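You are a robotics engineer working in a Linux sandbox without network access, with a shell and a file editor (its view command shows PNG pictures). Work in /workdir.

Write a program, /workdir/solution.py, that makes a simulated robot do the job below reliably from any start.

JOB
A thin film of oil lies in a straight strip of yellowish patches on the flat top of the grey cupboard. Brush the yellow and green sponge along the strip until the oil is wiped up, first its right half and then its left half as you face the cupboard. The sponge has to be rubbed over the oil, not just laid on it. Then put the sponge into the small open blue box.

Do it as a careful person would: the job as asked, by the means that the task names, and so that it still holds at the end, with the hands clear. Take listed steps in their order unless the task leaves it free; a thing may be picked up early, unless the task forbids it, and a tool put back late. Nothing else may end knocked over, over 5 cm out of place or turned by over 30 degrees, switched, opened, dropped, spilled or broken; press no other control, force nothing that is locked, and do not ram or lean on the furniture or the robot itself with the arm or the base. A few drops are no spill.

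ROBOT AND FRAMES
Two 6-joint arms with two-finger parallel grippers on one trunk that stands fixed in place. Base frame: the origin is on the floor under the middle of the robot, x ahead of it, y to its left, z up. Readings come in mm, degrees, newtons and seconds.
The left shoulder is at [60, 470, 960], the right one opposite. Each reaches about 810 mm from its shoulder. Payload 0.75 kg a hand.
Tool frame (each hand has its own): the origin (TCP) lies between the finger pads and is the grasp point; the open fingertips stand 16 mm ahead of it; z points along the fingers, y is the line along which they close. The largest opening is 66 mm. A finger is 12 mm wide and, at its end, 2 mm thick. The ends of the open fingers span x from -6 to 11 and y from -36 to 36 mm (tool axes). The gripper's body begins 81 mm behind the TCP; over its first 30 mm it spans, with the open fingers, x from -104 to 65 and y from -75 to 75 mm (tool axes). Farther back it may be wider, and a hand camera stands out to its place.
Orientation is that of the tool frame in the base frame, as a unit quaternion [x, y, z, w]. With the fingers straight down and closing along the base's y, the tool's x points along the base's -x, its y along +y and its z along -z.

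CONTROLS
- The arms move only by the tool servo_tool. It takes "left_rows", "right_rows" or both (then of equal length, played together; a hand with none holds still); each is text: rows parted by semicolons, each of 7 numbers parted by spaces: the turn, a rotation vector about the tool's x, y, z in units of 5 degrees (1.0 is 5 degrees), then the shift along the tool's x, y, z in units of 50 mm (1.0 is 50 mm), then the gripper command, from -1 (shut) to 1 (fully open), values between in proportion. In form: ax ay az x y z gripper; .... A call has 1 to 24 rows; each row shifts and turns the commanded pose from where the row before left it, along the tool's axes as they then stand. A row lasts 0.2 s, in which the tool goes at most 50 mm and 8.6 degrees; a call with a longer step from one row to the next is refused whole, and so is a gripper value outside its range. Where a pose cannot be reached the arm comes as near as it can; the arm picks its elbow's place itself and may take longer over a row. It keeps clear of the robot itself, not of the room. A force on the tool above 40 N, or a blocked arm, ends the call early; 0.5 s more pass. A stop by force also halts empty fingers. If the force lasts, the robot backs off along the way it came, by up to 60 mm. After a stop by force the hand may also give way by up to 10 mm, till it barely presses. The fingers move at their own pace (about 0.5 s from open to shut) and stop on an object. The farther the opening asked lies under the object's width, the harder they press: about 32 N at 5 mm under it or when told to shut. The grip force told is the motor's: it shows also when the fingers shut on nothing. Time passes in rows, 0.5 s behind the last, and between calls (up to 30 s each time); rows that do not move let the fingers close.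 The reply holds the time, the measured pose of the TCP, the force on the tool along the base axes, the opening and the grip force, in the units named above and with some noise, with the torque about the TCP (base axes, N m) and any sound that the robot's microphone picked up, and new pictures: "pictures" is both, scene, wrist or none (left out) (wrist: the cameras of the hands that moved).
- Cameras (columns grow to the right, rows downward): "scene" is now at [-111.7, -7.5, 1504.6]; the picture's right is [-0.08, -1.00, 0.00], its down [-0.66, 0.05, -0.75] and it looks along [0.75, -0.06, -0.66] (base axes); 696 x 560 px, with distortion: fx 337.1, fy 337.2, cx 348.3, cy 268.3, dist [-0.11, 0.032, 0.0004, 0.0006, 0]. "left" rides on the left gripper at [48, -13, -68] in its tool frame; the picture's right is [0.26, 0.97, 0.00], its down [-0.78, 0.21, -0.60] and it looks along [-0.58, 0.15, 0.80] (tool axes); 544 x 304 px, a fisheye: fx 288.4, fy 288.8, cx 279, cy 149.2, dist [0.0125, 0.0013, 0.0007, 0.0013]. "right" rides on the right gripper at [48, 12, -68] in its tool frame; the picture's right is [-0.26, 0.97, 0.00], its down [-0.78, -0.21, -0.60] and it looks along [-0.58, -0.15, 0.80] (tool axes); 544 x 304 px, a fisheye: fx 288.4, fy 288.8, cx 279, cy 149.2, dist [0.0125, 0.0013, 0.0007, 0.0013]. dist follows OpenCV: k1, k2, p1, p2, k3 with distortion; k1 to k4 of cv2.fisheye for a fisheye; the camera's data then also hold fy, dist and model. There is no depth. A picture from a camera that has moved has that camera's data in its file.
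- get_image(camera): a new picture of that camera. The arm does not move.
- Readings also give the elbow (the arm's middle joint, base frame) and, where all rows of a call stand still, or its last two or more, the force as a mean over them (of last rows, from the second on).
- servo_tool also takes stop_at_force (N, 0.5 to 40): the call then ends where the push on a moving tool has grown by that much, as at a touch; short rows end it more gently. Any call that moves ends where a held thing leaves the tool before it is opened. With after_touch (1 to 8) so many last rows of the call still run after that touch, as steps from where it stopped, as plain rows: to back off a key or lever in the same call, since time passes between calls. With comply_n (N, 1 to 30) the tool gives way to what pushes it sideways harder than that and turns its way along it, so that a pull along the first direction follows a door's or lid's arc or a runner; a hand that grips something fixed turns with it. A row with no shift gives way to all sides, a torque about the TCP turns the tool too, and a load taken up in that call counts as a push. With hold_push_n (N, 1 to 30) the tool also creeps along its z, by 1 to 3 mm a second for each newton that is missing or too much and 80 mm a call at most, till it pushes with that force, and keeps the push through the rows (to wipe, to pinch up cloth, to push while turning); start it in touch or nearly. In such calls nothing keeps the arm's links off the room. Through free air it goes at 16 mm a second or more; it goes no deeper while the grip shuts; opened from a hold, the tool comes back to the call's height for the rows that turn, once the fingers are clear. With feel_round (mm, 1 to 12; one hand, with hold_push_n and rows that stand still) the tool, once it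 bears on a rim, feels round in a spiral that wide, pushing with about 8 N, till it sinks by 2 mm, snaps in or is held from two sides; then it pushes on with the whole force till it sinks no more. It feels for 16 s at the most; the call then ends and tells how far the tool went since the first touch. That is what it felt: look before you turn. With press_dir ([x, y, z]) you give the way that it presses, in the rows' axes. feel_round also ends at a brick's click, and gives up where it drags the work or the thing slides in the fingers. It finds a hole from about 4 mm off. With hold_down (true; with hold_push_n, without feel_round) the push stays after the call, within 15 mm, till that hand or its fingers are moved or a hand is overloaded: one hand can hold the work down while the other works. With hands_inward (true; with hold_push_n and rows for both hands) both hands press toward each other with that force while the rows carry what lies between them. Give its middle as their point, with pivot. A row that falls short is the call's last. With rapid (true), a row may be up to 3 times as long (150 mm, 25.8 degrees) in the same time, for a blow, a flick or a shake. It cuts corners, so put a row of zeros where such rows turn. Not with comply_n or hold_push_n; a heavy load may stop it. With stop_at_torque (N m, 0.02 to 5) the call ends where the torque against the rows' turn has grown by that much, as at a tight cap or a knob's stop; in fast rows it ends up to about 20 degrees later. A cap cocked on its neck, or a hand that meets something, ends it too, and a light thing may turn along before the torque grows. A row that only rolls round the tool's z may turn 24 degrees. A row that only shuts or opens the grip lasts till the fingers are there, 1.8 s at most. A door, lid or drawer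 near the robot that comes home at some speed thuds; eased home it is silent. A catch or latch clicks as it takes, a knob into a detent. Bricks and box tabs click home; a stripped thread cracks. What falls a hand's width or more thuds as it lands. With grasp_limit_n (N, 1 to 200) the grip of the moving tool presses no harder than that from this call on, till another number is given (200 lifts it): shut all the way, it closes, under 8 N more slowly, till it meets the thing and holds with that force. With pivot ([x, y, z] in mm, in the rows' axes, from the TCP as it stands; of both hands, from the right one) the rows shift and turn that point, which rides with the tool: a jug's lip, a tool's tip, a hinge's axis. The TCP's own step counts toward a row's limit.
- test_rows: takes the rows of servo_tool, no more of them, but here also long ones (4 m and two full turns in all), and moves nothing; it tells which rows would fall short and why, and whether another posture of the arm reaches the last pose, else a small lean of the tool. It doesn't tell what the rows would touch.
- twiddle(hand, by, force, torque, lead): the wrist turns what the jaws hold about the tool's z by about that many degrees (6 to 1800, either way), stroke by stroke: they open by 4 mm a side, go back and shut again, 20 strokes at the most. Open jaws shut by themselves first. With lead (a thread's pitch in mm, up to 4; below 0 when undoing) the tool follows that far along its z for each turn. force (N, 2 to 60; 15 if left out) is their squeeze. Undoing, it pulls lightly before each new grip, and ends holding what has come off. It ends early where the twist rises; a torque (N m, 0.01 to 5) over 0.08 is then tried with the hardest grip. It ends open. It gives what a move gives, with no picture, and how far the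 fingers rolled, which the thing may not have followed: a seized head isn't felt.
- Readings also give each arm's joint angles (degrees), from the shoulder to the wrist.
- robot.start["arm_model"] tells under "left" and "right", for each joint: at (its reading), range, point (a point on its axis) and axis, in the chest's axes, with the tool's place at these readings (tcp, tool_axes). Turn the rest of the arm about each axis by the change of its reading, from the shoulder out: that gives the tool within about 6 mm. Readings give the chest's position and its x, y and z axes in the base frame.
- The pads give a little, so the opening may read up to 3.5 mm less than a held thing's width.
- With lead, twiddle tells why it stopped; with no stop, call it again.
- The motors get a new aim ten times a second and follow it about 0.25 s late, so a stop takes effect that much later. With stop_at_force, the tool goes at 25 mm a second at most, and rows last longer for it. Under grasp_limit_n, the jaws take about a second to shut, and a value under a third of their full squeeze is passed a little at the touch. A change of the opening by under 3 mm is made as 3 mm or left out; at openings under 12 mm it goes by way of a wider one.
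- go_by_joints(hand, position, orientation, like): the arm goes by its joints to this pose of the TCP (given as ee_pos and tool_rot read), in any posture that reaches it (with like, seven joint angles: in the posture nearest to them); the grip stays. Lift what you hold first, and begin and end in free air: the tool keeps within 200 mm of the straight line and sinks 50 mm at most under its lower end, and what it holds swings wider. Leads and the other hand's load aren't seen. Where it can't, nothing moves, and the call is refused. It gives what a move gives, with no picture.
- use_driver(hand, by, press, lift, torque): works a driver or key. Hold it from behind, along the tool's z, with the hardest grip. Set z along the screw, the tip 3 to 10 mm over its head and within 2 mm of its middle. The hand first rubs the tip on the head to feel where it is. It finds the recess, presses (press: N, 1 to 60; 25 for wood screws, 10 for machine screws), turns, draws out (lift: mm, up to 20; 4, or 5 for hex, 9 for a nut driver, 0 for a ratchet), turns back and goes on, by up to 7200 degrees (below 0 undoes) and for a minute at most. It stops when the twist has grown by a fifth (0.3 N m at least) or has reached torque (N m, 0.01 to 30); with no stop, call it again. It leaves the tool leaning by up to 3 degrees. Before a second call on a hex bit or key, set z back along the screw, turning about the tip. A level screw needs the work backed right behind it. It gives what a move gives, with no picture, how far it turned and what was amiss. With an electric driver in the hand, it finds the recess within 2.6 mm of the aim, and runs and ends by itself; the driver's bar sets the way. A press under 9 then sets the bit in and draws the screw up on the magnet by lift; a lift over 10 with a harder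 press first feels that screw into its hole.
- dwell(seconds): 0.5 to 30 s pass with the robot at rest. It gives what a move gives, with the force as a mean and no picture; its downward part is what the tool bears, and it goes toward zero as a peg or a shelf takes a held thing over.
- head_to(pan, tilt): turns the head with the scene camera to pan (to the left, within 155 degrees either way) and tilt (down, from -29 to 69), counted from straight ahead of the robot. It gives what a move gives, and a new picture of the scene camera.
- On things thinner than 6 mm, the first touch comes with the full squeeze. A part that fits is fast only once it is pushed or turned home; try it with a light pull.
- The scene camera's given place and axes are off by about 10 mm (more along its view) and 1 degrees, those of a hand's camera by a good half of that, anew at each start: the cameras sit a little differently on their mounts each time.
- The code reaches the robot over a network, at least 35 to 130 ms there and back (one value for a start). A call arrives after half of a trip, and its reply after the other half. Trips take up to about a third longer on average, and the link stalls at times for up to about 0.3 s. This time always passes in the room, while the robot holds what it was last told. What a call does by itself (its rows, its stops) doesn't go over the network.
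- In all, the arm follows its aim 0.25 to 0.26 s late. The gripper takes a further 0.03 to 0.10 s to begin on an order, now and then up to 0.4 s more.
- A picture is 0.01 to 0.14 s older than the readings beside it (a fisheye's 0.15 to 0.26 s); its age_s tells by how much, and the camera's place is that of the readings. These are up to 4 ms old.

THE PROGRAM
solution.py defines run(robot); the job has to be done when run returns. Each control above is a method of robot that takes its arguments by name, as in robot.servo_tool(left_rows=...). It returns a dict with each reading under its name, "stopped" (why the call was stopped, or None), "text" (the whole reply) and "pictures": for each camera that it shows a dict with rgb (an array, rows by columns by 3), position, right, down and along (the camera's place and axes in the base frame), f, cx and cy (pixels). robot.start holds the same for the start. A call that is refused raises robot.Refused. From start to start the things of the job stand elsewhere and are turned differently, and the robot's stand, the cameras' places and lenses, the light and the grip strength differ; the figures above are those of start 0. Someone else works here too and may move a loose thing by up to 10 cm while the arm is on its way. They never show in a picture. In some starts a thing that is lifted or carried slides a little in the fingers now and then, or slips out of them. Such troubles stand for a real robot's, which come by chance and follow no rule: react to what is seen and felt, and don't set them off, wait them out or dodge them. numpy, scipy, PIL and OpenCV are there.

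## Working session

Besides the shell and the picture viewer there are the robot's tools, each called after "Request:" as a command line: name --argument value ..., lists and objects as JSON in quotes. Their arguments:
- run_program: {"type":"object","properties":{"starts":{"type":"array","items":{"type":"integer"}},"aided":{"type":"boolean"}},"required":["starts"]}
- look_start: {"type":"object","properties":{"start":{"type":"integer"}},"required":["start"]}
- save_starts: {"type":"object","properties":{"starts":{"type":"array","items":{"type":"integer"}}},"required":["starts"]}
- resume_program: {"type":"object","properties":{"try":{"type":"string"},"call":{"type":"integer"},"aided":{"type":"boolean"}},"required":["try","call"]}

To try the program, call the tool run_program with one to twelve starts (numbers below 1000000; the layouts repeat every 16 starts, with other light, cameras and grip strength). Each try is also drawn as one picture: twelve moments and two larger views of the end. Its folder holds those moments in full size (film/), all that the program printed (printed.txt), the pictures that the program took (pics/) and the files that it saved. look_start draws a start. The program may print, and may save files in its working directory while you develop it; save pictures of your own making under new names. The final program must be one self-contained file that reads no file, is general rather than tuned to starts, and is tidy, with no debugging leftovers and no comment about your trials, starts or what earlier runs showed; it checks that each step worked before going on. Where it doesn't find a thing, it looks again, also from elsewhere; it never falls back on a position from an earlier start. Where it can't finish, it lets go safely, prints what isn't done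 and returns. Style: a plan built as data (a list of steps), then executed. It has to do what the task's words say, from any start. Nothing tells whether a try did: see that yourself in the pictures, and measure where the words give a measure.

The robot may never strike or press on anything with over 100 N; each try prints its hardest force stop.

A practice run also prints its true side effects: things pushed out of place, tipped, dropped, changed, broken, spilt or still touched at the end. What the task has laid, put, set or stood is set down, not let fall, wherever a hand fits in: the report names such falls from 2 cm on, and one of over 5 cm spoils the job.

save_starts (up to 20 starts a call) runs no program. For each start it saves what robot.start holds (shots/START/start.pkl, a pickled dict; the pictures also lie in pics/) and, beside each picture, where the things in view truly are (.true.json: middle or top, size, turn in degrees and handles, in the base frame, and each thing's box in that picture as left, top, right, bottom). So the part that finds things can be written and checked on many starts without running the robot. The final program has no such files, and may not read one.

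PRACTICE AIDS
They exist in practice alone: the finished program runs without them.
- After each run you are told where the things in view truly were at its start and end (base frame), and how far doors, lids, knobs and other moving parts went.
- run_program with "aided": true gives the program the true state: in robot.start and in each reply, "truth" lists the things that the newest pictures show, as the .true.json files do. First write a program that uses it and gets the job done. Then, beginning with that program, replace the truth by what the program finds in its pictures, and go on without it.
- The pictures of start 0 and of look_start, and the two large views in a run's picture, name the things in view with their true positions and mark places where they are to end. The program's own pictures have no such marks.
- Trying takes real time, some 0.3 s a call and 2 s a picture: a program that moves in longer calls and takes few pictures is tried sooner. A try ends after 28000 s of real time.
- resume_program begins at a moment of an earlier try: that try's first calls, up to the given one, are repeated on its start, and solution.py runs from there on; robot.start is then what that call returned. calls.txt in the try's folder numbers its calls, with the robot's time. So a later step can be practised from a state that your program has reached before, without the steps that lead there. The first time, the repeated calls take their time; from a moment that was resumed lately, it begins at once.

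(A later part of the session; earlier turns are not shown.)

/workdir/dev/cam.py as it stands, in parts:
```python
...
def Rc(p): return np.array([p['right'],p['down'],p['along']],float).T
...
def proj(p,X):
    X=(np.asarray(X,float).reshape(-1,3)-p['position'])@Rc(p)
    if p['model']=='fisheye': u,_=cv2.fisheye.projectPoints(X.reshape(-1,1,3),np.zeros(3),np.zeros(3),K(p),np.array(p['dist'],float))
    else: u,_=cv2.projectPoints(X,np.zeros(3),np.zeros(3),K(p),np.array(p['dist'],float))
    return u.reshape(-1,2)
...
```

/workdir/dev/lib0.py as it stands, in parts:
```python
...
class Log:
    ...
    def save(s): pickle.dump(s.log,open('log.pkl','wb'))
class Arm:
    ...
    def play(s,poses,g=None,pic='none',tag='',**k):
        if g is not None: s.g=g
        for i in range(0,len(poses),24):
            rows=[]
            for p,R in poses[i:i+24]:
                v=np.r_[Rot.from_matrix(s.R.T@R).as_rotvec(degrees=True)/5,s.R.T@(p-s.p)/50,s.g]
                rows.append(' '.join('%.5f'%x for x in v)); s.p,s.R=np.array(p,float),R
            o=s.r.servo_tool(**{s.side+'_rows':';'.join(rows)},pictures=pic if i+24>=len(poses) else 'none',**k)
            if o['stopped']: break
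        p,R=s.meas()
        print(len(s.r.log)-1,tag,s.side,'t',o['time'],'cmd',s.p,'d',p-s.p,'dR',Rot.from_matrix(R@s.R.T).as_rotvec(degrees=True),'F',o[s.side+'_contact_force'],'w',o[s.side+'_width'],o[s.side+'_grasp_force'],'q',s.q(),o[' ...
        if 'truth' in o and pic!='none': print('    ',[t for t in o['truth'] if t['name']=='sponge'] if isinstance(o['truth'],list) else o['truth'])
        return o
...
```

Request:
run_program --starts '[0]' --aided true

```text
start 0: the program ran to its end; ended at 57 s after 38 calls; force stops 0; side effects: sponge was laid on the spill, not wiped over it; picture: runs/002_start0/film.png
truly, at the start (base frame, mm): sponge middle [417.0, -277.0, 916.0]; sample box middle [483.0, 262.0, 940.0], turned -15.0 degrees
truly, at the end (base frame, mm): sponge middle [417.0, -277.0, 916.0]; sample box middle [483.0, 262.0, 940.0], turned -15.0 degrees
tre': [417.0, -277.0, 916.0], 'corners': [[369.0, -253.0, 903.0], [414.0, -331.0, 903.0], [465.0, -301.0, 903.0], [421.0, -223.0, 929.0]], 'top_z': 932.0}]
32  right t 43.5 cmd [ 417. -275.  976.] d [ 0.3  1.2 -3.6] dR [ 0.4  0.8 -0.1] F [9.8, 4.3, 3.5] w 66.0 0.1 q [19.  13.4 91.8 20.5 80.1 74.5] None
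     [{'name': 'sponge', 'centre': [417.0, -277.0, 916.0], 'corners': [[369.0, -253.0, 903.0], [414.0, -331.0, 903.0], [465.0, -301.0, 903.0], [421.0, -223.0, 929.0]], 'top_z': 932.0}]
33  right t 44.5 cmd [ 417. -277.  976.] d [ 1.   0.7 -4.3] dR [0.4 0.8 0.1] F [11.5, 5.7, 1.2] w 66.0 0.1 q [18.7 13.4 92.  20.5 80.  74.2] None
     [{'name': 'sponge', 'centre': [417.0, -277.0, 916.0], 'corners': [[369.0, -253.0, 903.0], [414.0, -331.0, 903.0], [465.0, -301.0, 903.0], [421.0, -223.0, 929.0]], 'top_z': 932.0}]
34  right t 45.6 cmd [ 417. -277.  996.] d [ -0.4   0.1 -12.3] dR [ 0.4  1.8 -0.1] F [0.4, -0.4, -7.3] w 66.0 0.0 q [27.8 11.2 90.3  1.3 80.  87.6] None
     [{'name': 'sponge', 'centre': [417.0, -277.0, 916.0], 'corners': [[369.0, -253.0, 903.0], [414.0, -331.0, 903.0], [465.0, -301.0, 903.0], [421.0, -223.0, 929.0]], 'top_z': 932.0}]
35  right t 47.4 cmd [ 417. -277.  996.] d [ 0.9 -0.1  4.2] dR [ 0.5 -0.9 -0.2] F [-1.8, 0.6, 3.2] w 66.0 0.0 q [12.2 14.4 89.8 34.4 87.7 67. ] None
     [{'name': 'sponge', 'centre': [417.0, -277.0, 916.0], 'corners': [[369.0, -253.0, 903.0], [414.0, -331.0, 903.0], [465.0, -301.0, 903.0], [421.0, -223.0, 929.0]], 'top_z': 932.0}]
36  right t 49.2 cmd [ 417. -277. 1036.] d [  1.3  -0.2 -11.7] dR [ 0.4  1.9 -0. ] F [2.5, 0.1, -7.7] w 66.0 0.0 q [27.7 10.4 83.5  1.3 87.5 87.5] None
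     [{'name': 'sponge', 'centre': [417.0, -277.0, 916.0], 'corners': [[369.0, -253.0, 903.0], [414.0, -331.0, 903.0], [465.0, -301.0, 903.0], [421.0, -223.0, 929.0]], 'top_z': 932.0}]
37  right t 54.2 cmd [ 417. -277. 1036.] d [ 1.   0.1 -7.3] dR [-0.   1.3 -0.6] F [6.4, 2.5, -1.1] w 66.0 0.0 q [ 28.1  10.2  82.9   0.5  88.2 -91.4] None
     [{'name': 'sponge', 'centre': [417.0, -277.0, 916.0], 'corners': [[369.0, -253.0, 903.0], [414.0, -331.0, 903.0], [465.0, -301.0, 903.0], [421.0, -223.0, 929.0]], 'top_z': 932.0}]
38  right t 57.0 cmd [ 417. -277. 1036.] d [ 1.3  0.6 -7.7] dR [0.1 1.2 0.3] F [13.3, 7.5, 2.4] w 66.0 0.1 q [28.1 10.1 83.1  0.7 87.8 -2.3] None
     [{'name': 'sponge', 'centre': [417.0, -277.0, 916.0], 'corners': [[369.0, -253.0, 903.0], [414.0, -331.0, 903.0], [465.0, -301.0, 903.0], [421.0, -223.0, 929.0]], 'top_z': 932.0}]
```

```bash
cd /workdir; ls runs/002_start0 runs/002_start0/pics | head -120 | tr '\n' ' '; grep -v "^     \[" runs/002_start0/printed.txt | cut -c1-220
```

```text
runs/002_start0: calls.txt film film.png log.pkl pics printed.txt solution.py  runs/002_start0/pics: 000_left.json 000_left.png 000_right.json 000_right.png 000_scene.json 000_scene.png 004_right.json 004_right.png 005_right.json 005_right.png 007_right.json 007_right.png 008_scene.json 008_scene.png 009_left.json 009_left.png 010_scene.json 010_scene.png 011_scene.json 011_scene.png 012_scene.json 012_scene.png 013_right.json 013_right.png 013_scene.json 013_scene.png 016_right.json 016_right.png 017_right.json 017_right.png 018_right.json 018_right.png 018_scene.json 018_scene.png 019_right.json 019_right.png 020_right.json 020_right.png 021_right.json 021_right.png 022_right.json 022_right.png 023_right.json 023_right.png 024_right.json 024_right.png 026_right.json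 026_right.png 027_right.json 027_right.png 028_right.json 028_right.png 029_right.json 029_right.png 030_right.json 030_right.png 031_right.json 031_right.png 033_right.json 033_right.png 034_right.json 034_right.png 035_right.json 035_right.png 036_right.json 036_right.png 037_right.json 037_right.png 039_right.json 039_right.png 039_scene.json 039_scene.png 040_right.json 040_right.png 041_right.json 041_right.png 041_scene.json 041_scene.png 042_right.json 042_right.png 042_scene.json 042_scene.png [{'name': 'sponge', 'centre': [417.0, -277.0, 916.0], 'corners': [[369.0, -253.0, 903.0], [414.0, -331.0, 903.0], [465.0, -301.0, 903.0], [421.0, -223.0, 929.0]], 'top_z': 932.0}, {'name': 'sample box', 'centre': [483.0,
[ 60.   21.2  39.3   0.  120.2  59.9] [ 60.   21.2  39.3   0.  120.2  59.9] [ 59.5  10.7  55.    0.1 114.8  59.5] [ 59.4  10.6  55.1   0.1 114.8  59.6]
1  right t 1.2 cmd [ 271.2 -103.6 1166.2] d [ 0.  -0.2  0. ] dR [0. 0. 0.] F [0.3, 0.6, 0.3] w 66.0 0.0 q [ 60.   21.2  39.3   0.  120.2  59.9] None
time: 1.2
left_ee_pos: [255.8, 137.5, 1167.4]
left_tool_rot: [0.0, 1.0, 0.003, -0.003]
left_contact_force: [-1.9, 2.1, -3.1]
left_mean force: [-2.1, 2.11, -2.64]
left_torque: [-0.01, -0.12, 0.07]
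left_width: 66.0
left_grasp_force: 0.0
left_joint angles: [59.4, 10.7, 0.0, 55.0, 0.2, 114.8, 59.5]
left_elbow: [118.0, 371.1, 1244.1]
right_ee_pos: [271.2, -103.8, 1166.2]
right_tool_rot: [-0.001, 1.0, -0.005, -0.003]
right_contact_force: [0.3, 0.6, 0.3]
right_mean force: [0.02, 0.74, 0.54]
right_torque: [0.11, -0.08, 0.0]
right_width: 66.0
right_grasp_force: 0.0
right_joint angles: [60.0, 21.2, 0.0, 39.3, 0.0, 120.2, 59.9]
right_elbow: [142.1, -328.0, 1218.1]
right joints allow a turn about the tool's z of: [110.0, -230.0]
chest position: [0.1, -0.0, 960.1]
chest axes: [[1.0, 0.0, 0.0], [0.0, 1.0, 0.0], [0.0, 0.0, 1.0]]
head pan, tilt: [-4.5, 41.2]
2  right t 2.2 cmd [ 271.2 -103.6 1166.2] d [ 0.  -0.2  0. ] dR [0. 0. 0.] F [-0.5, 1.1, -0.5] w 66.0 0.1 q [ 60.   21.2  39.3   0.  120.2  59.9] None
3  right t 3.2 cmd [ 271.2 -103.6 1166.2] d [ 0.  -0.2  0. ] dR [0. 0. 0.] F [0.8, 1.1, 0.0] w 66.0 0.1 q [ 60.   21.2  39.3   0.  120.2  59.9] None
4  right t 4.7 cmd [ 271.2 -103.6 1166.2] d [ 0.1 -0.2  0.2] dR [0. 0. 0.] F [-7.3, -13.2, -12.8] w 33.0 0.0 q [ 60.   21.2  39.2   0.  120.2  59.9] None
5  right t 6.3 cmd [ 271.2 -103.6 1166.2] d [ 0.2 -0.2  0.6] dR [ 0.1  0.  -0. ] F [-8.2, -13.0, -12.7] w 0.0 25.3 q [ 60.   21.3  39.1   0.  120.3  59.9] None
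6  right t 8.1 cmd [ 271.2 -103.6 1166.2] d [ 0.1 -0.2  0.3] dR [0. 0. 0.] F [-6.9, -13.3, -13.6] w 66.0 0.0 q [ 60.   21.3  39.1   0.  120.3  59.9] None
8  left t 11.4 cmd [ 300.  400. 1150.] d [ 2.4 -0.7 -5.4] dR [-0.5  0.9 -0.1] F [11.4, -3.9, 9.5] w 66.0 0.1 q [ 15.8 -17.6  92.    0.7 106.3  15.8] None
9  right t 14.2 cmd [ 150.  -60. 1160.] d [ 0.8  2.7 -9.3] dR [-1.5  0.1 -0.5] F [5.4, 22.4, 13.6] w 66.0 0.1 q [ 77.7  19.6  45.2  -0.3 116.8 -12.1] None
10  right t 17.2 cmd [  90.  -90. 1200.] d [ 2.1  6.2 -7.9] dR [-0.8 -0.4  0. ] F [6.4, 19.9, 10.8] w 66.0 0.0 q [ 69.5  16.5  48.7  38.8 122.4  88.8] None
11  right t 20.0 cmd [  90.  -90. 1200.] d [ 1.4  3.7 -7.2] dR [-1.3 -0.2 -0.7] F [1.6, 1.6, -1.4] w 66.0 0.0 q [ 69.4  16.   49.4  38.8 122.4  -0.5] None
12  right t 24.3 cmd [ 417. -277. 1096.] d [ 1.8  3.6 -7.8] dR [0.3 1.4 0.8] F [19.2, 6.2, 7.8] w 66.0 0.1 q [ 19.   12.5  70.9  20.8 101.3  81.6] None
13  right t 25.3 cmd [ 417. -277. 1096.] d [ 2.1  2.6 -7.9] dR [0.3 1.5 0.3] F [16.1, 5.5, 5.9] w 66.0 0.0 q [ 18.8  12.4  71.   20.8 101.3  81.9] None
14  right t 26.2 cmd [ 417. -277. 1096.] d [ 2.1  2.5 -7.9] dR [0.3 1.5 0.3] F [15.2, 5.9, 5.4] w 66.0 0.1 q [ 18.8  12.4  71.   20.8 101.3  81.9] None
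15  right t 27.2 cmd [ 417. -277. 1036.] d [-0.1  0.6 -7.1] dR [ 0.3  1.7 -0. ] F [16.5, 5.9, 2.8] w 66.0 0.1 q [18.6 11.8 83.2 20.4 90.6 78. ] None
16  right t 28.1 cmd [ 417. -277.  996.] d [-0.3 -0.2  0.7] dR [ 0.6  0.3 -0.2] F [6.6, 1.8, 4.9] w 66.0 0.1 q [18.6 11.6 89.5 20.4 83.4 75.6] None
17  right t 28.9 cmd [ 417. -277.  976.] d [ 0.3 -0.3  5.3] dR [ 0.6 -0.3 -0.2] F [1.9, -0.6, 5.3] w 66.0 0.1 q [18.6 12.  92.  20.5 80.2 74.4] None
18  right t 29.9 cmd [ 419. -277.  976.] d [-1.7 -0.2  1.8] dR [ 0.6  0.  -0.1] F [-11.9, -3.7, -1.6] w 66.0 0.1 q [18.6 12.4 92.1 20.5 80.  74.2] None
19  right t 30.9 cmd [ 421. -277.  976.] d [-1.4  0.2  1.5] dR [ 0.6 -0.1 -0.1] F [-13.9, -3.9, -3.4] w 66.0 0.1 q [18.6 12.8 91.6 20.5 80.1 74.2] None
20  right t 31.8 cmd [ 423. -277.  976.] d [-2.  -0.2  1.5] dR [ 0.6 -0.1 -0.1] F [-14.5, -3.4, -4.0] w 66.0 0.0 q [18.4 13.  91.4 20.5 80.2 74.1] None
21  right t 32.8 cmd [ 425. -277.  976.] d [-1.8  0.5  1.6] dR [ 0.6 -0.1 -0.1] F [-13.9, -2.7, -3.4] w 66.0 0.1 q [18.4 13.4 90.7 20.5 80.4 74.1] None
22  right t 33.8 cmd [ 423. -277.  976.] d [0.1 0.4 1.6] dR [ 0.6 -0.1 -0.1] F [-5.6, -1.0, -1.6] w 66.0 0.1 q [18.4 13.5 90.7 20.5 80.5 74.1] None
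23  right t 34.7 cmd [ 421. -277.  976.] d [1.6 0.  0.9] dR [ 0.6  0.1 -0. ] F [5.4, 1.5, 4.0] w 66.0 0.0 q [18.4 13.5 90.8 20.5 80.5 74.1] None
24  right t 35.7 cmd [ 419. -277.  976.] d [ 1.6 -0.4 -1.4] dR [ 0.4  0.5 -0.1] F [9.1, 1.5, 3.4] w 66.0 0.1 q [18.4 13.4 91.3 20.5 80.4 74.1] None
25  right t 36.7 cmd [ 417. -277.  976.] d [ 1.5 -0.4 -3.9] dR [ 0.4  0.8 -0.1] F [10.7, 2.0, 2.3] w 66.0 0.0 q [18.5 13.4 91.8 20.5 80.3 74.1] None
26  right t 37.7 cmd [ 417. -275.  976.] d [ 1.1 -1.6 -3.8] dR [ 0.4  0.8 -0.1] F [9.3, 1.8, 1.3] w 66.0 0.1 q [18.6 13.4 91.8 20.5 80.2 74.1] None
27  right t 38.6 cmd [ 417. -273.  976.] d [ 0.1 -1.9 -3.8] dR [0.3 0.9 0.1] F [1.5, 0.0, -0.4] w 66.0 0.2 q [18.9 13.4 91.8 20.5 80.2 74.4] None
28  right t 39.6 cmd [ 417. -271.  976.] d [ 0.  -2.9 -3.8] dR [0.3 0.9 0.1] F [-0.9, -1.9, -1.0] w 66.0 0.1 q [19.  13.4 91.8 20.5 80.2 74.5] None
29  right t 40.6 cmd [ 417. -269.  976.] d [-0.8 -2.6 -3.7] dR [0.2 0.9 0.1] F [-1.2, -2.3, -1.1] w 66.0 0.2 q [19.4 13.4 91.8 20.5 80.1 74.8] None
30  right t 41.5 cmd [ 417. -271.  976.] d [-0.7 -0.5 -3.6] dR [0.2 0.8 0.1] F [0.8, 1.5, -2.2] w 66.0 0.1 q [19.4 13.4 91.8 20.5 80.1 74.8] None
31  right t 42.5 cmd [ 417. -273.  976.] d [-0.2  0.  -3.3] dR [ 0.2  0.8 -0. ] F [4.6, 2.2, -1.1] w 66.0 0.1 q [19.2 13.4 91.8 20.5 80.1 74.7] None
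32  right t 43.5 cmd [ 417. -275.  976.] d [ 0.3  1.2 -3.6] dR [ 0.4  0.8 -0.1] F [9.8, 4.3, 3.5] w 66.0 0.1 q [19.  13.4 91.8 20.5 80.1 74.5] None
33  right t 44.5 cmd [ 417. -277.  976.] d [ 1.   0.7 -4.3] dR [0.4 0.8 0.1] F [11.5, 5.7, 1.2] w 66.0 0.1 q [18.7 13.4 92.  20.5 80.  74.2] None
34  right t 45.6 cmd [ 417. -277.  996.] d [ -0.4   0.1 -12.3] dR [ 0.4  1.8 -0.1] F [0.4, -0.4, -7.3] w 66.0 0.0 q [27.8 11.2 90.3  1.3 80.  87.6] None
35  right t 47.4 cmd [ 417. -277.  996.] d [ 0.9 -0.1  4.2] dR [ 0.5 -0.9 -0.2] F [-1.8, 0.6, 3.2] w 66.0 0.0 q [12.2 14.4 89.8 34.4 87.7 67. ] None
36  right t 49.2 cmd [ 417. -277. 1036.] d [  1.3  -0.2 -11.7] dR [ 0.4  1.9 -0. ] F [2.5, 0.1, -7.7] w 66.0 0.0 q [27.7 10.4 83.5  1.3 87.5 87.5] None
37  right t 54.2 cmd [ 417. -277. 1036.] d [ 1.   0.1 -7.3] dR [-0.   1.3 -0.6] F [6.4, 2.5, -1.1] w 66.0 0.0 q [ 28.1  10.2  82.9   0.5  88.2 -91.4] None
38  right t 57.0 cmd [ 417. -277. 1036.] d [ 1.3  0.6 -7.7] dR [0.1 1.2 0.3] F [13.3, 7.5, 2.4] w 66.0 0.1 q [28.1 10.1 83.1  0.7 87.8 -2.3] None
```

View /workdir/runs/002_start0/film.png

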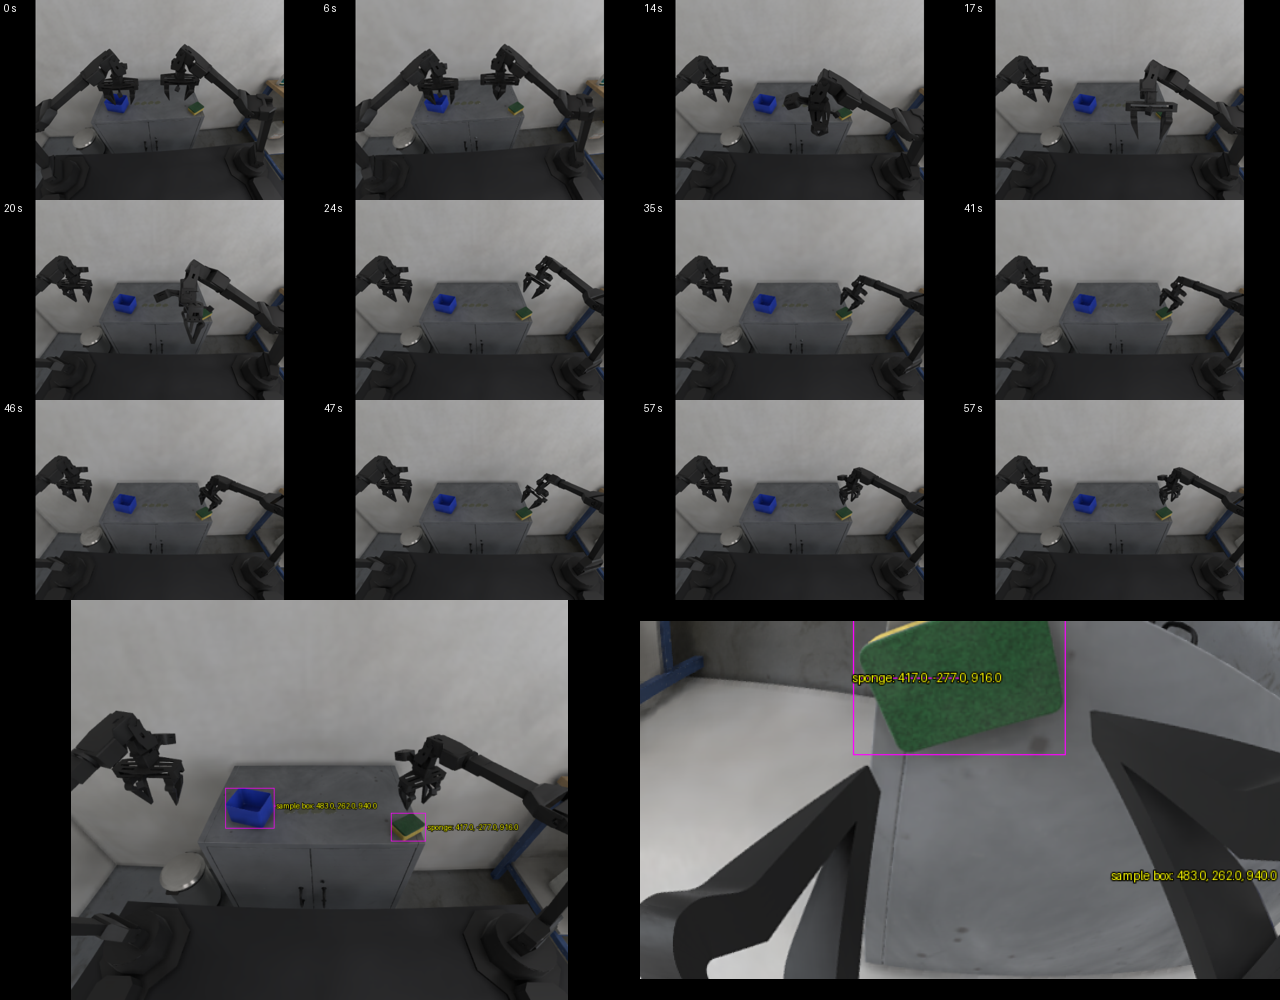

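```bash
cd /workdir; cat > dev/v.py <<'E'
import pickle,sys,numpy as np,cv2
sys.path.insert(0,'dev')
from cam import *
from PIL import Image
from scipy.spatial.transform import Rotation as Rot
L=pickle.load(open('runs/002_start0/log.pkl','rb'))
ims=[]
for i in (9,10,11):
    o=L[i][2]; p=o['pictures']['scene']; P=np.array(o['right_ee_pos']); R=Rot.from_quat(o['right_tool_rot']).as_matrix()
    a=np.arange(-140,140,.5); b=np.arange(-240,50,.5); A,B=np.meshgrid(a,b)
    T=np.c_[A.ravel()*(i!=10),A.ravel()*(i==10),B.ravel()]
    u=proj(p,P+T@R.T).reshape(*A.shape,2).astype(np.float32)
    im=cv2.remap(p['rgb'],u[...,0],u[...,1],cv2.INTER_CUBIC); im=(255*(im/255.)**.55).astype(np.uint8)
    im[::40,::4]=[255,255,0]; im[::4,::40]=[255,255,0]; im[480,:]=[255,0,0]; im[:,280]=[255,0,0]
    ims.append(im)
Image.fromarray(np.hstack(ims)).save('dev/a.png')
ims=[]
c=np.array([[369.0, -253.0, 932.0], [414.0, -331.0, 932.0], [465.0, -301.0, 932.0], [421.0, -223.0, 932.0]])
for i in (4,5,6,12,15,16,17,34,35,36,37,38):
    p=L[i][2]['pictures']['right']; im=p['rgb'].copy()
    pts=np.vstack([np.linspace(c[k],c[(k+1)%4],10) for k in range(4)])
    cv2.polylines(im,[proj(p,pts).round().astype(np.int32)],True,(255,0,0)); cv2.putText(im,str(i),(5,20),0,.7,(255,255,0)); ims.append(im)
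Image.fromarray(np.vstack([np.hstack(ims[i*3:i*3+3]) for i in range(4)])).save('dev/b.png')
E
python3 dev/v.py
```

```text
(no output)
```

View /workdir/dev/a.png

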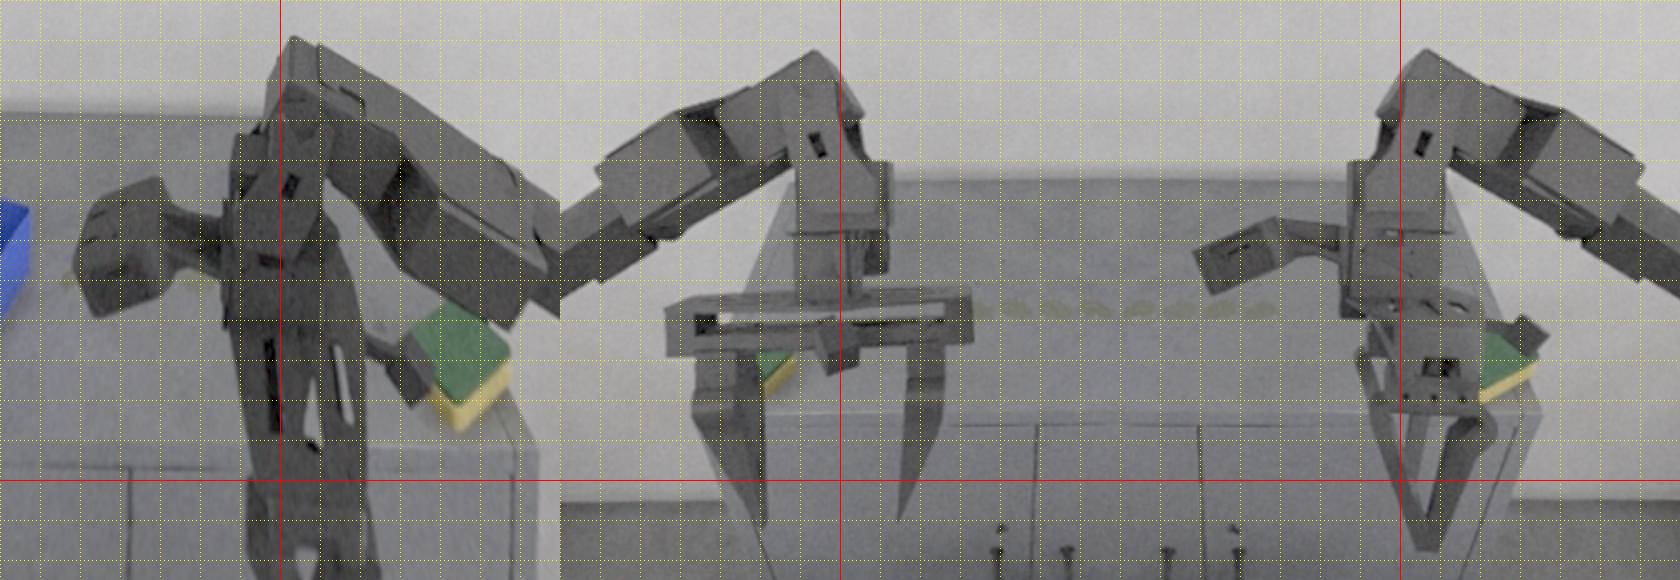

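View /workdir/dev/b.png

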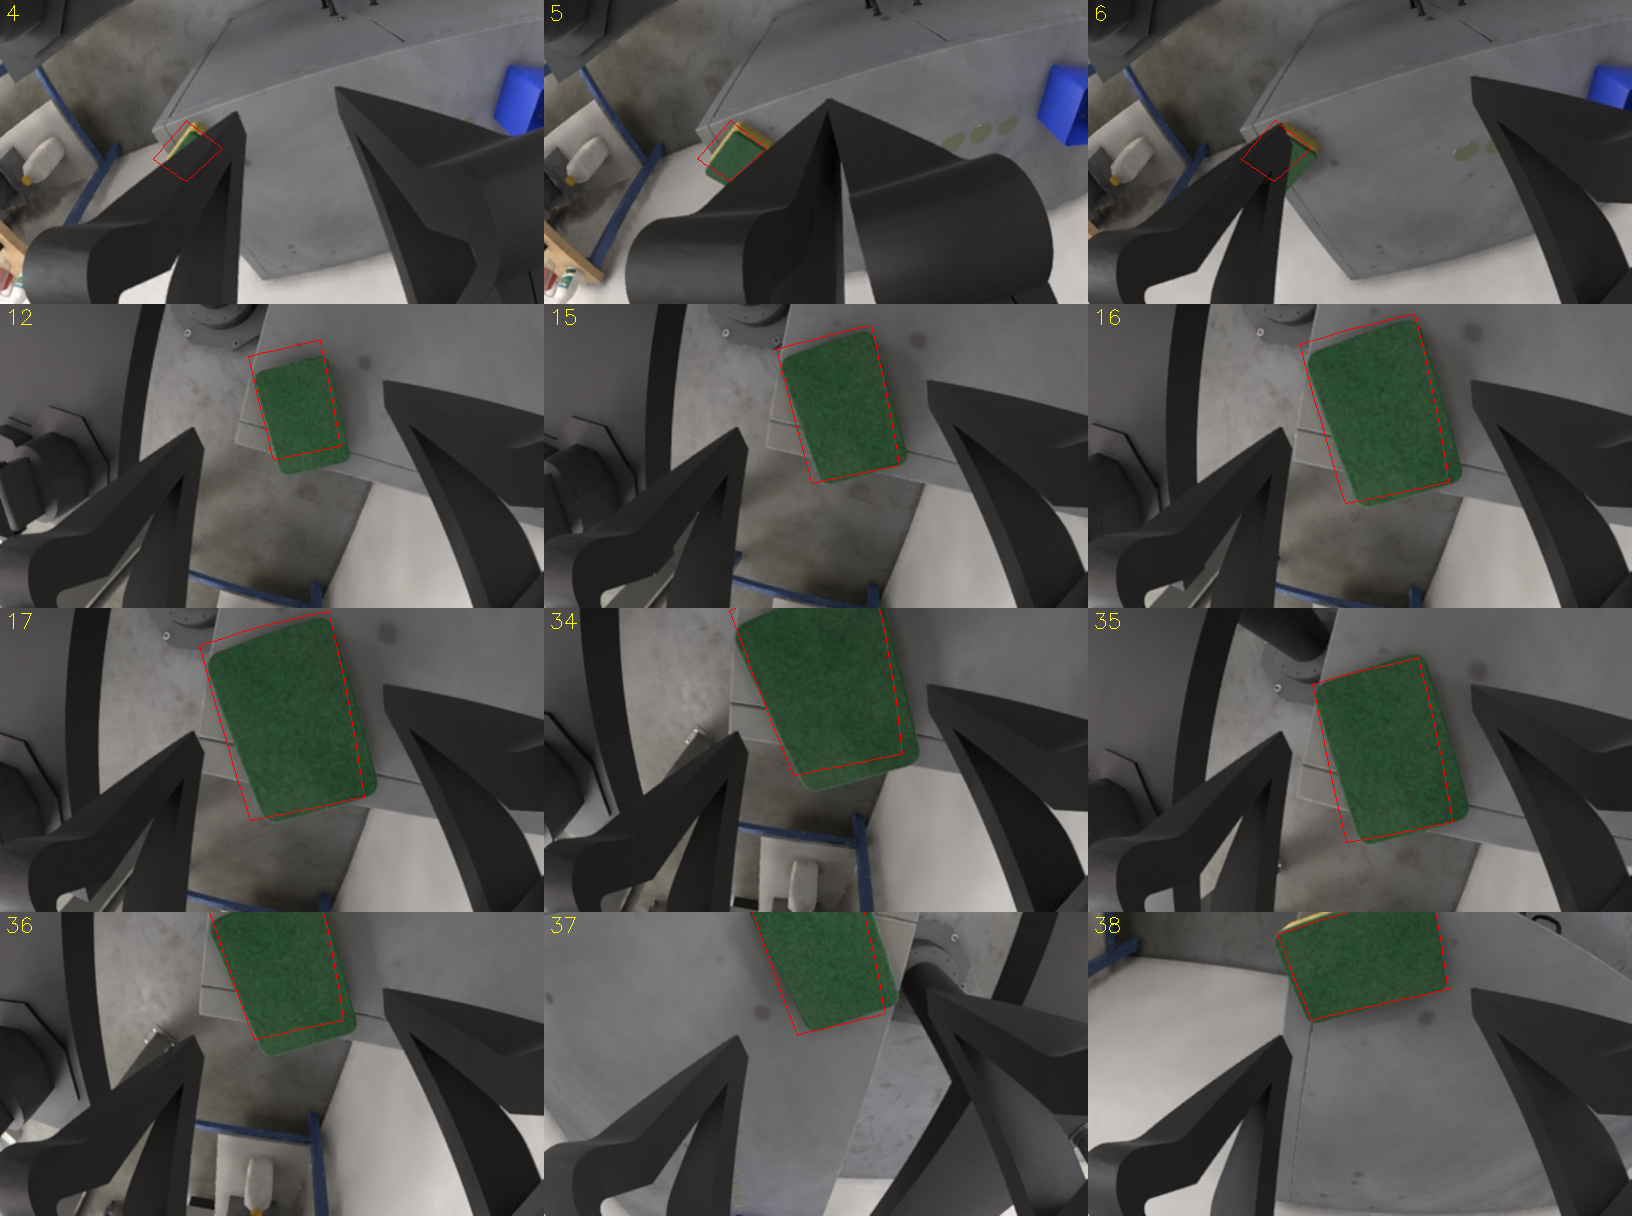

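```bash
cd /workdir; cat > dev/v.py <<'E'
import pickle,sys,numpy as np,cv2
sys.path.insert(0,'dev')
from cam import *
from PIL import Image
from scipy.spatial.transform import Rotation as Rot
ims=[]
for i in (0,1,4,6,9,12):
  s=pickle.load(open(f'shots/{i}/start.pkl','rb'))
  col=[]
  for side in ('left','right'):
    p=s['pictures'][side]; P=np.array(s[side+'_ee_pos']); R=Rot.from_quat(s[side+'_tool_rot']).as_matrix()
    print(side,(R.T@(p['position']-P)).round(1),(R.T@Rc(p)).T.round(3).tolist(),p['cx'],p['cy'],p['dist'])
    for sg in (-1,1):
        u=proj(p,P+np.array([[6,33*sg,16],[-6,33*sg,16]])@R.T); c=u[0].round().astype(int)
        im=p['rgb'][c[1]-30:c[1]+45,c[0]-40:c[0]+40]; im=cv2.resize((255*(im/255.)**.6).astype(np.uint8),None,fx=3,fy=3,interpolation=cv2.INTER_CUBIC)
        for v in u: cv2.circle(im,tuple(((v-c+[40,30])*3+1).round().astype(int)),2,(255,0,0))
        col.append(im)
  ims.append(np.vstack(col))
Image.fromarray(np.hstack(ims)).save('dev/a.png')
E
python3 dev/v.py
```

```text
left [ 48.8 -11.9 -67.5] [[0.256, 0.967, 0.001], [-0.774, 0.205, -0.599], [-0.579, 0.153, 0.801]] 279.0 149.2 [0.0125 0.0013 0.0007 0.0013]
right [ 46.6  12.6 -68.2] [[-0.256, 0.967, -0.001], [-0.774, -0.205, -0.599], [-0.579, -0.153, 0.801]] 279.0 149.2 [0.0125 0.0013 0.0007 0.0013]
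left [ 48.5 -12.3 -67.9] [[0.256, 0.967, -0.001], [-0.776, 0.204, -0.597], [-0.577, 0.153, 0.802]] 279.0 149.2 [0.0125 0.0013 0.0007 0.0013]
right [ 46.8  12.9 -68. ] [[-0.256, 0.967, -0.001], [-0.776, -0.206, -0.597], [-0.577, -0.152, 0.802]] 279.0 149.2 [0.0125 0.0013 0.0007 0.0013]
left [ 46.6 -11.6 -67.5] [[0.256, 0.967, -0.0], [-0.775, 0.205, -0.598], [-0.578, 0.153, 0.801]] 279.0 149.2 [0.0125 0.0013 0.0007 0.0013]
right [ 47.8  11.7 -67.8] [[-0.255, 0.967, 0.0], [-0.775, -0.204, -0.598], [-0.578, -0.152, 0.802]] 279.0 149.2 [0.0125 0.0013 0.0007 0.0013]
left [ 47.5 -11.9 -68.1] [[0.257, 0.966, -0.001], [-0.776, 0.205, -0.597], [-0.576, 0.154, 0.803]] 279.0 149.2 [0.0125 0.0013 0.0007 0.0013]
right [ 47.3  11.9 -68.2] [[-0.256, 0.967, -0.001], [-0.775, -0.206, -0.598], [-0.578, -0.152, 0.802]] 279.0 149.2 [0.0125 0.0013 0.0007 0.0013]
left [ 46.4 -12.2 -67.5] [[0.257, 0.966, 0.0], [-0.775, 0.206, -0.597], [-0.577, 0.153, 0.802]] 279.0 149.2 [0.0125 0.0013 0.0007 0.0013]
right [ 48.2  12.  -67.8] [[-0.256, 0.967, -0.001], [-0.775, -0.206, -0.597], [-0.578, -0.152, 0.802]] 279.0 149.2 [0.0125 0.0013 0.0007 0.0013]
left [ 46.6 -12.8 -67.7] [[0.255, 0.967, -0.001], [-0.775, 0.203, -0.599], [-0.579, 0.153, 0.801]] 279.0 149.2 [0.0125 0.0013 0.0007 0.0013]
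right [ 48.1  12.4 -68.1] [[-0.256, 0.967, -0.0], [-0.775, -0.206, -0.598], [-0.578, -0.153, 0.802]] 279.0 149.2 [0.0125 0.0013 0.0007 0.0013]
```

View /workdir/dev/a.png

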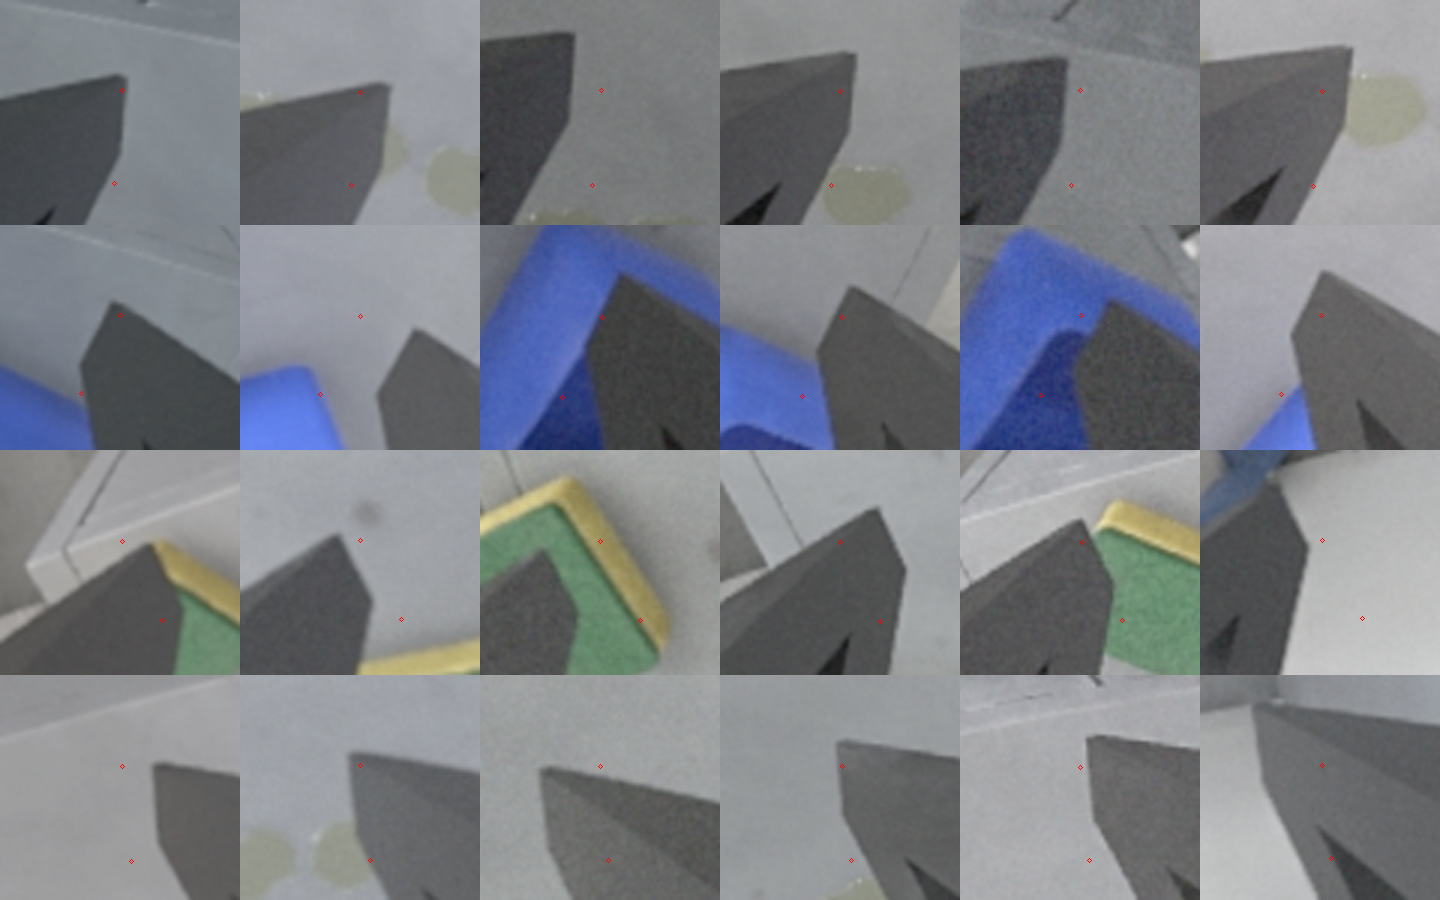

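```bash
cd /workdir; cat > dev/fing.py <<'E'
import pickle,sys,numpy as np,cv2
sys.path.insert(0,'dev')
from cam import *
from PIL import Image
from scipy.spatial.transform import Rotation as Rot
from scipy.ndimage import map_coordinates as mc
from scipy.optimize import least_squares
np.set_printoptions(precision=2,suppress=True,linewidth=200)
def fish(p,X):
    r=np.hypot(X[...,0],X[...,1])+1e-12; t=np.arctan2(r,X[...,2]); k=p['dist']
    d=t*(1+k[0]*t**2+k[1]*t**4+k[2]*t**6+k[3]*t**8)/r
    return np.stack([p['f']*X[...,0]*d+p['cx'],p['fy']*X[...,1]*d+p['cy']],-1)
def nominal(side):
    s=1 if side=='right' else -1
    M=np.array([[-0.256*s,0.967,0],[-0.775,-0.205*s,-0.598],[-0.578,-0.153*s,0.802]]).T
    return np.array([47.6,12.3*s,-68]),Rot.from_matrix(M).as_matrix()
def model(m,w):
    # segments
    A=np.array([m[0],m[1],m[2]]);B=np.array([m[3],m[4],m[2]]);A2=np.array([m[5],m[1]+2,m[2]]);O=np.array([m[6],m[7],-10]);I=np.array([m[8],m[9],-25])
    P=[];T=[]
    for a,b,n in ((O,A2,20),(A,B,10),(B,I,20)):
        t=np.linspace(.1,.9,n)[:,None]; P.append(a+(b-a)*t); T.append(np.tile((b-a)/np.linalg.norm(b-a),(n,1)))
    P=np.vstack(P)+[0,w/2,0];T=np.vstack(T)
    return np.vstack([P,P*[1,-1,1]]),np.vstack([T,-T*[1,-1,1]])
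def pr(d,m,c):
    o,M=nominal(d['side']); P,T=model(m,d['w']); M=Rot.from_rotvec(c[3:],degrees=True).as_matrix()@M
    u=fish(d['p'],(P-o-c[:3])@M); t=fish(d['p'],(P+T*.1-o-c[:3])@M)-u; t/=np.linalg.norm(t,axis=1)[:,None]
    return u,np.c_[-t[:,1],t[:,0]]
D=[]
for i in range(16):
    s=pickle.load(open(f'shots/{i}/start.pkl','rb'))
    for side in ('right','left'): D.append(dict(side=side,p=s['pictures'][side],w=66,c=len(D)))
L=pickle.load(open('runs/002_start0/log.pkl','rb'))
D.append(dict(side='right',p=L[4][2]['pictures']['right'],w=33,c=0))
for d in D: d['g']=cv2.GaussianBlur(np.log(d['p']['rgb'].max(2).astype(np.float32)+30),(0,0),.8); d['lin']=cv2.GaussianBlur(d['p']['rgb'].astype(np.float32).mean(2),(0,0),.8)
def samp(g,u): return mc(g,[u[...,1],u[...,0]],order=1,mode='nearest')
# init from hand-clicked points in start0 right
def click(x):
    m=x[:10]; o,M=nominal('right'); c=x[10:]
    d=D[0]; u,n=pr(d,m,np.r_[c,0,0,0]); out=[]
    segs=[((544,106),(384,76)),((384,76),(385,103)),((385,103),(445,212)),((95,198),(193,124)),((194,124),(204,146)),((204,146),(193,250))]
    k=0
    for (a,b),cnt in zip(segs,(20,10,20)*2):
        a=np.array(a,float);t=np.array(b)-a;t/=np.linalg.norm(t); out+=list((u[k:k+cnt]-a)@[-t[1],t[0]]);k+=cnt
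    for P,v in (([m[0],m[1]+33,m[2]],(384,76)),([m[0],-m[1]-33,m[2]],(194,124)),([m[3],m[4]+33,m[2]],(385,103)),([m[3],-m[4]-33,m[2]],(204,146))): out+=list(3*(fish(d['p'],(np.array(P)-o-c)@M)-v))
    return np.r_[out,(x-x0)*.2,(m[1]-.5)*10,(m[2]-16)*10,(m[0]-9)*10]
x0=np.array([9,.5,16,0,.5,9,16,12,-10,.5,0,0,0.]); x=least_squares(click,x0).x; m=x[:10]; print(x)
C=np.zeros((32,6))
G=np.stack(np.meshgrid(*[np.arange(-12,12.1,1)]*3,indexing='ij'),-1).reshape(-1,3)
for d in D[:32]:
    o,M=nominal(d['side']); P,T=model(m,66); _,n=pr(d,m,np.zeros(6))
    u=fish(d['p'],(P[None]-o-G[:,None])@M)
    sc=np.tanh((samp(d['g'],u+3*n)-samp(d['g'],u-3*n))/.25).mean(1); C[d['c'],:3]=G[sc.argmax()]; d['sc']=sc.max()
for it in range(4):
    for d in D:
        u,n=pr(d,m,C[d['c']]); s=np.arange(-4,4.01,.1); U=u[:,None]+n[:,None]*s[None,:,None]
        e=np.abs(samp(d['lin'],U+n[:,None])-samp(d['lin'],U-n[:,None])); d['e']=U[np.arange(len(u)),e.argmax(1)]
    def res(x):
        m=x[:10];C=x[10:].reshape(-1,6); out=[]
        for d in D:
            u,n=pr(d,m,C[d['c']]); out.append(((u-d['e'])*n).sum(1))
        r=np.concatenate(out); r=np.sign(r)*np.sqrt(np.log1p((r/.5)**2))*.5
        return np.r_[r,(C/[3,3,3,.4,.4,.4]).ravel()]
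    r=least_squares(res,np.r_[m,C.ravel()],max_nfev=12); m=r.x[:10];C=r.x[10:].reshape(-1,6); print(m,np.std(r.fun[:3300]))
print(np.c_[C,[d['sc'] for d in D[:32]],r.fun[:3200].reshape(32,-1).std(1)]); print(C.mean(0),C.std(0)); print(r.fun[3200:3300].std())
print(r.fun[:3200].reshape(32,-1)[::2].mean(0))
ims=[]
for d in D[:11]+D[-1:]:
    im=d['p']['rgb'].copy(); u,n=pr(d,m,C[d['c']]); u=u.round().astype(int).clip(0,[543,303]); im[u[:,1],u[:,0]]=[255,0,0]; ims.append(im)
Image.fromarray(np.vstack([np.hstack(ims[i*3:i*3+3]) for i in range(4)])).save('dev/b.png')
E
time python3 dev/fing.py
```

```text
[  9.01   0.55  15.91  -1.13   0.32   8.07   8.33  28.41 -31.45  12.87   3.41  -3.49  -1.21]
[ 12.69  -0.03  15.31   0.12  -0.15   9.88  14.87  13.   -14.15   3.74] 0.35253839588037267
[ 27.44  -0.16  15.33   0.    -0.06   9.85  14.97  12.87 -13.92   3.66] 0.3065091837949339
[ 28.86   0.11  15.27   0.02  -0.09   9.78  14.95  12.92 -13.91   3.66] 0.3974040770292851
[ 36.38   0.41  15.19   0.12  -0.14   9.7   14.9   13.05 -13.92   3.66] 0.40290117295814437
[[  3.38  -3.22  -1.16  -0.25   0.19   0.4    0.96   0.37]
 [  4.97   0.42  -3.37  -0.13   0.03  -0.11   0.93   0.37]
 [  0.68   2.48   0.7    0.07   0.14   0.08   0.86   0.34]
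 [  1.45  -4.13   3.81   0.36   0.08  -0.53   0.9    0.37]
 [ -1.64   5.22  -1.44  -0.59   0.07   0.54   0.81   0.5 ]
 [  0.04   1.25   3.59   0.15  -0.    -0.44   0.93   0.48]
 [ -1.22   1.83  -3.49  -0.15  -0.08   0.44   0.86   0.35]
 [ -0.44   3.21   0.7   -0.19  -0.36  -0.37   0.95   0.35]
 [  2.46   5.9   -0.54  -0.23   0.31  -0.25   0.83   0.42]
 [ -4.25   3.12   3.25  -0.05  -0.18   0.22   0.92   0.4 ]
 [ -6.93  -0.36   2.95  -0.34  -0.15   0.51   0.77   0.49]
 [  0.5    6.49   6.85  -0.08  -0.05  -0.28   0.99   0.33]
 [  4.86  -2.24 -10.64   0.05   0.05  -0.18   0.93   0.36]
 [  1.26  -0.18  -3.89   0.07  -0.22  -0.29   0.93   0.35]
 [ -4.96   0.95   8.01  -0.32  -0.07   0.14   0.89   0.38]
 [  1.49   3.9    2.35  -0.43   0.19   0.09   0.92   0.39]
 [  4.64   3.79  -7.29   0.06   0.11  -0.14   0.89   0.38]
 [  1.38   2.12   3.13  -0.15   0.35  -0.02   0.89   0.34]
 [  1.27  -1.68  -1.32  -0.28   0.2    0.12   0.94   0.37]
 [ -2.76   0.37   4.64   0.05  -0.01  -0.12   0.87   0.45]
 [ -0.68   3.22  -5.4   -0.04  -0.29   0.24   0.82   0.34]
 [  6.87   1.52  -2.18  -0.01   0.03  -0.24   0.95   0.37]
 [ -3.93  -5.78  14.63  -0.16  -0.07   0.28   0.82   0.43]
 [ -0.62  -1.23   8.39  -0.52  -0.02   0.86   0.73   0.37]
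 [ -3.14   2.96   0.24   0.07  -0.07  -0.43   0.81   0.55]
 [  0.22  -1.45  -8.06   0.05   0.06   0.16   0.88   0.4 ]
 [  5.42   0.47  -3.94  -0.09   0.08   0.13   0.9    0.37]
 [ -4.67  -1.21   1.71  -0.57  -0.17   0.41   0.8    0.38]
 [ -4.02   3.25  -6.39   0.15  -0.29   0.16   0.73   0.56]
 [  4.94   0.15  -6.31   0.21  -0.03  -0.39   0.96   0.36]
 [ -3.7   -3.05   3.05   0.02  -0.19   0.26   0.94   0.37]
 [ -3.01  -4.96  -2.53  -0.18   0.3    0.54   0.79   0.4 ]]
[-0.    0.72  0.   -0.11 -0.    0.06] [3.48 3.03 5.32 0.22 0.17 0.34]
0.4026080973819343
[ 0.03  0.05 -0.   -0.06 -0.03  0.02 -0.11  0.05 -0.05  0.04 -0.04 -0.06  0.02 -0.01 -0.05 -0.06 -0.04 -0.02  0.01 -0.06 -0.23 -0.54 -0.52 -0.12  0.32 -0.02  0.26 -0.12 -0.13 -0.15 -0.06 -0.09 -0.01
 -0.01 -0.06 -0.   -0.01 -0.14 -0.01  0.04  0.06  0.08 -0.04 -0.06  0.14  0.08  0.05 -0.06  0.02 -0.02 -0.08 -0.03 -0.18 -0.1  -0.17 -0.07  0.12  0.02 -0.1  -0.11 -0.18 -0.24 -0.16 -0.03  0.24  0.23
  0.33  0.34  0.22  0.26  0.01 -0.2  -0.03  0.02 -0.07 -0.11  0.19 -0.18 -0.03 -0.05 -0.04 -0.07 -0.01  0.08 -0.04 -0.05 -0.02  0.03  0.11  0.1  -0.03 -0.01 -0.01 -0.02  0.06  0.03  0.01 -0.06 -0.14
 -0.03]
real	2m59.002s
user	3m4.532s
sys	0m3.410s
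```

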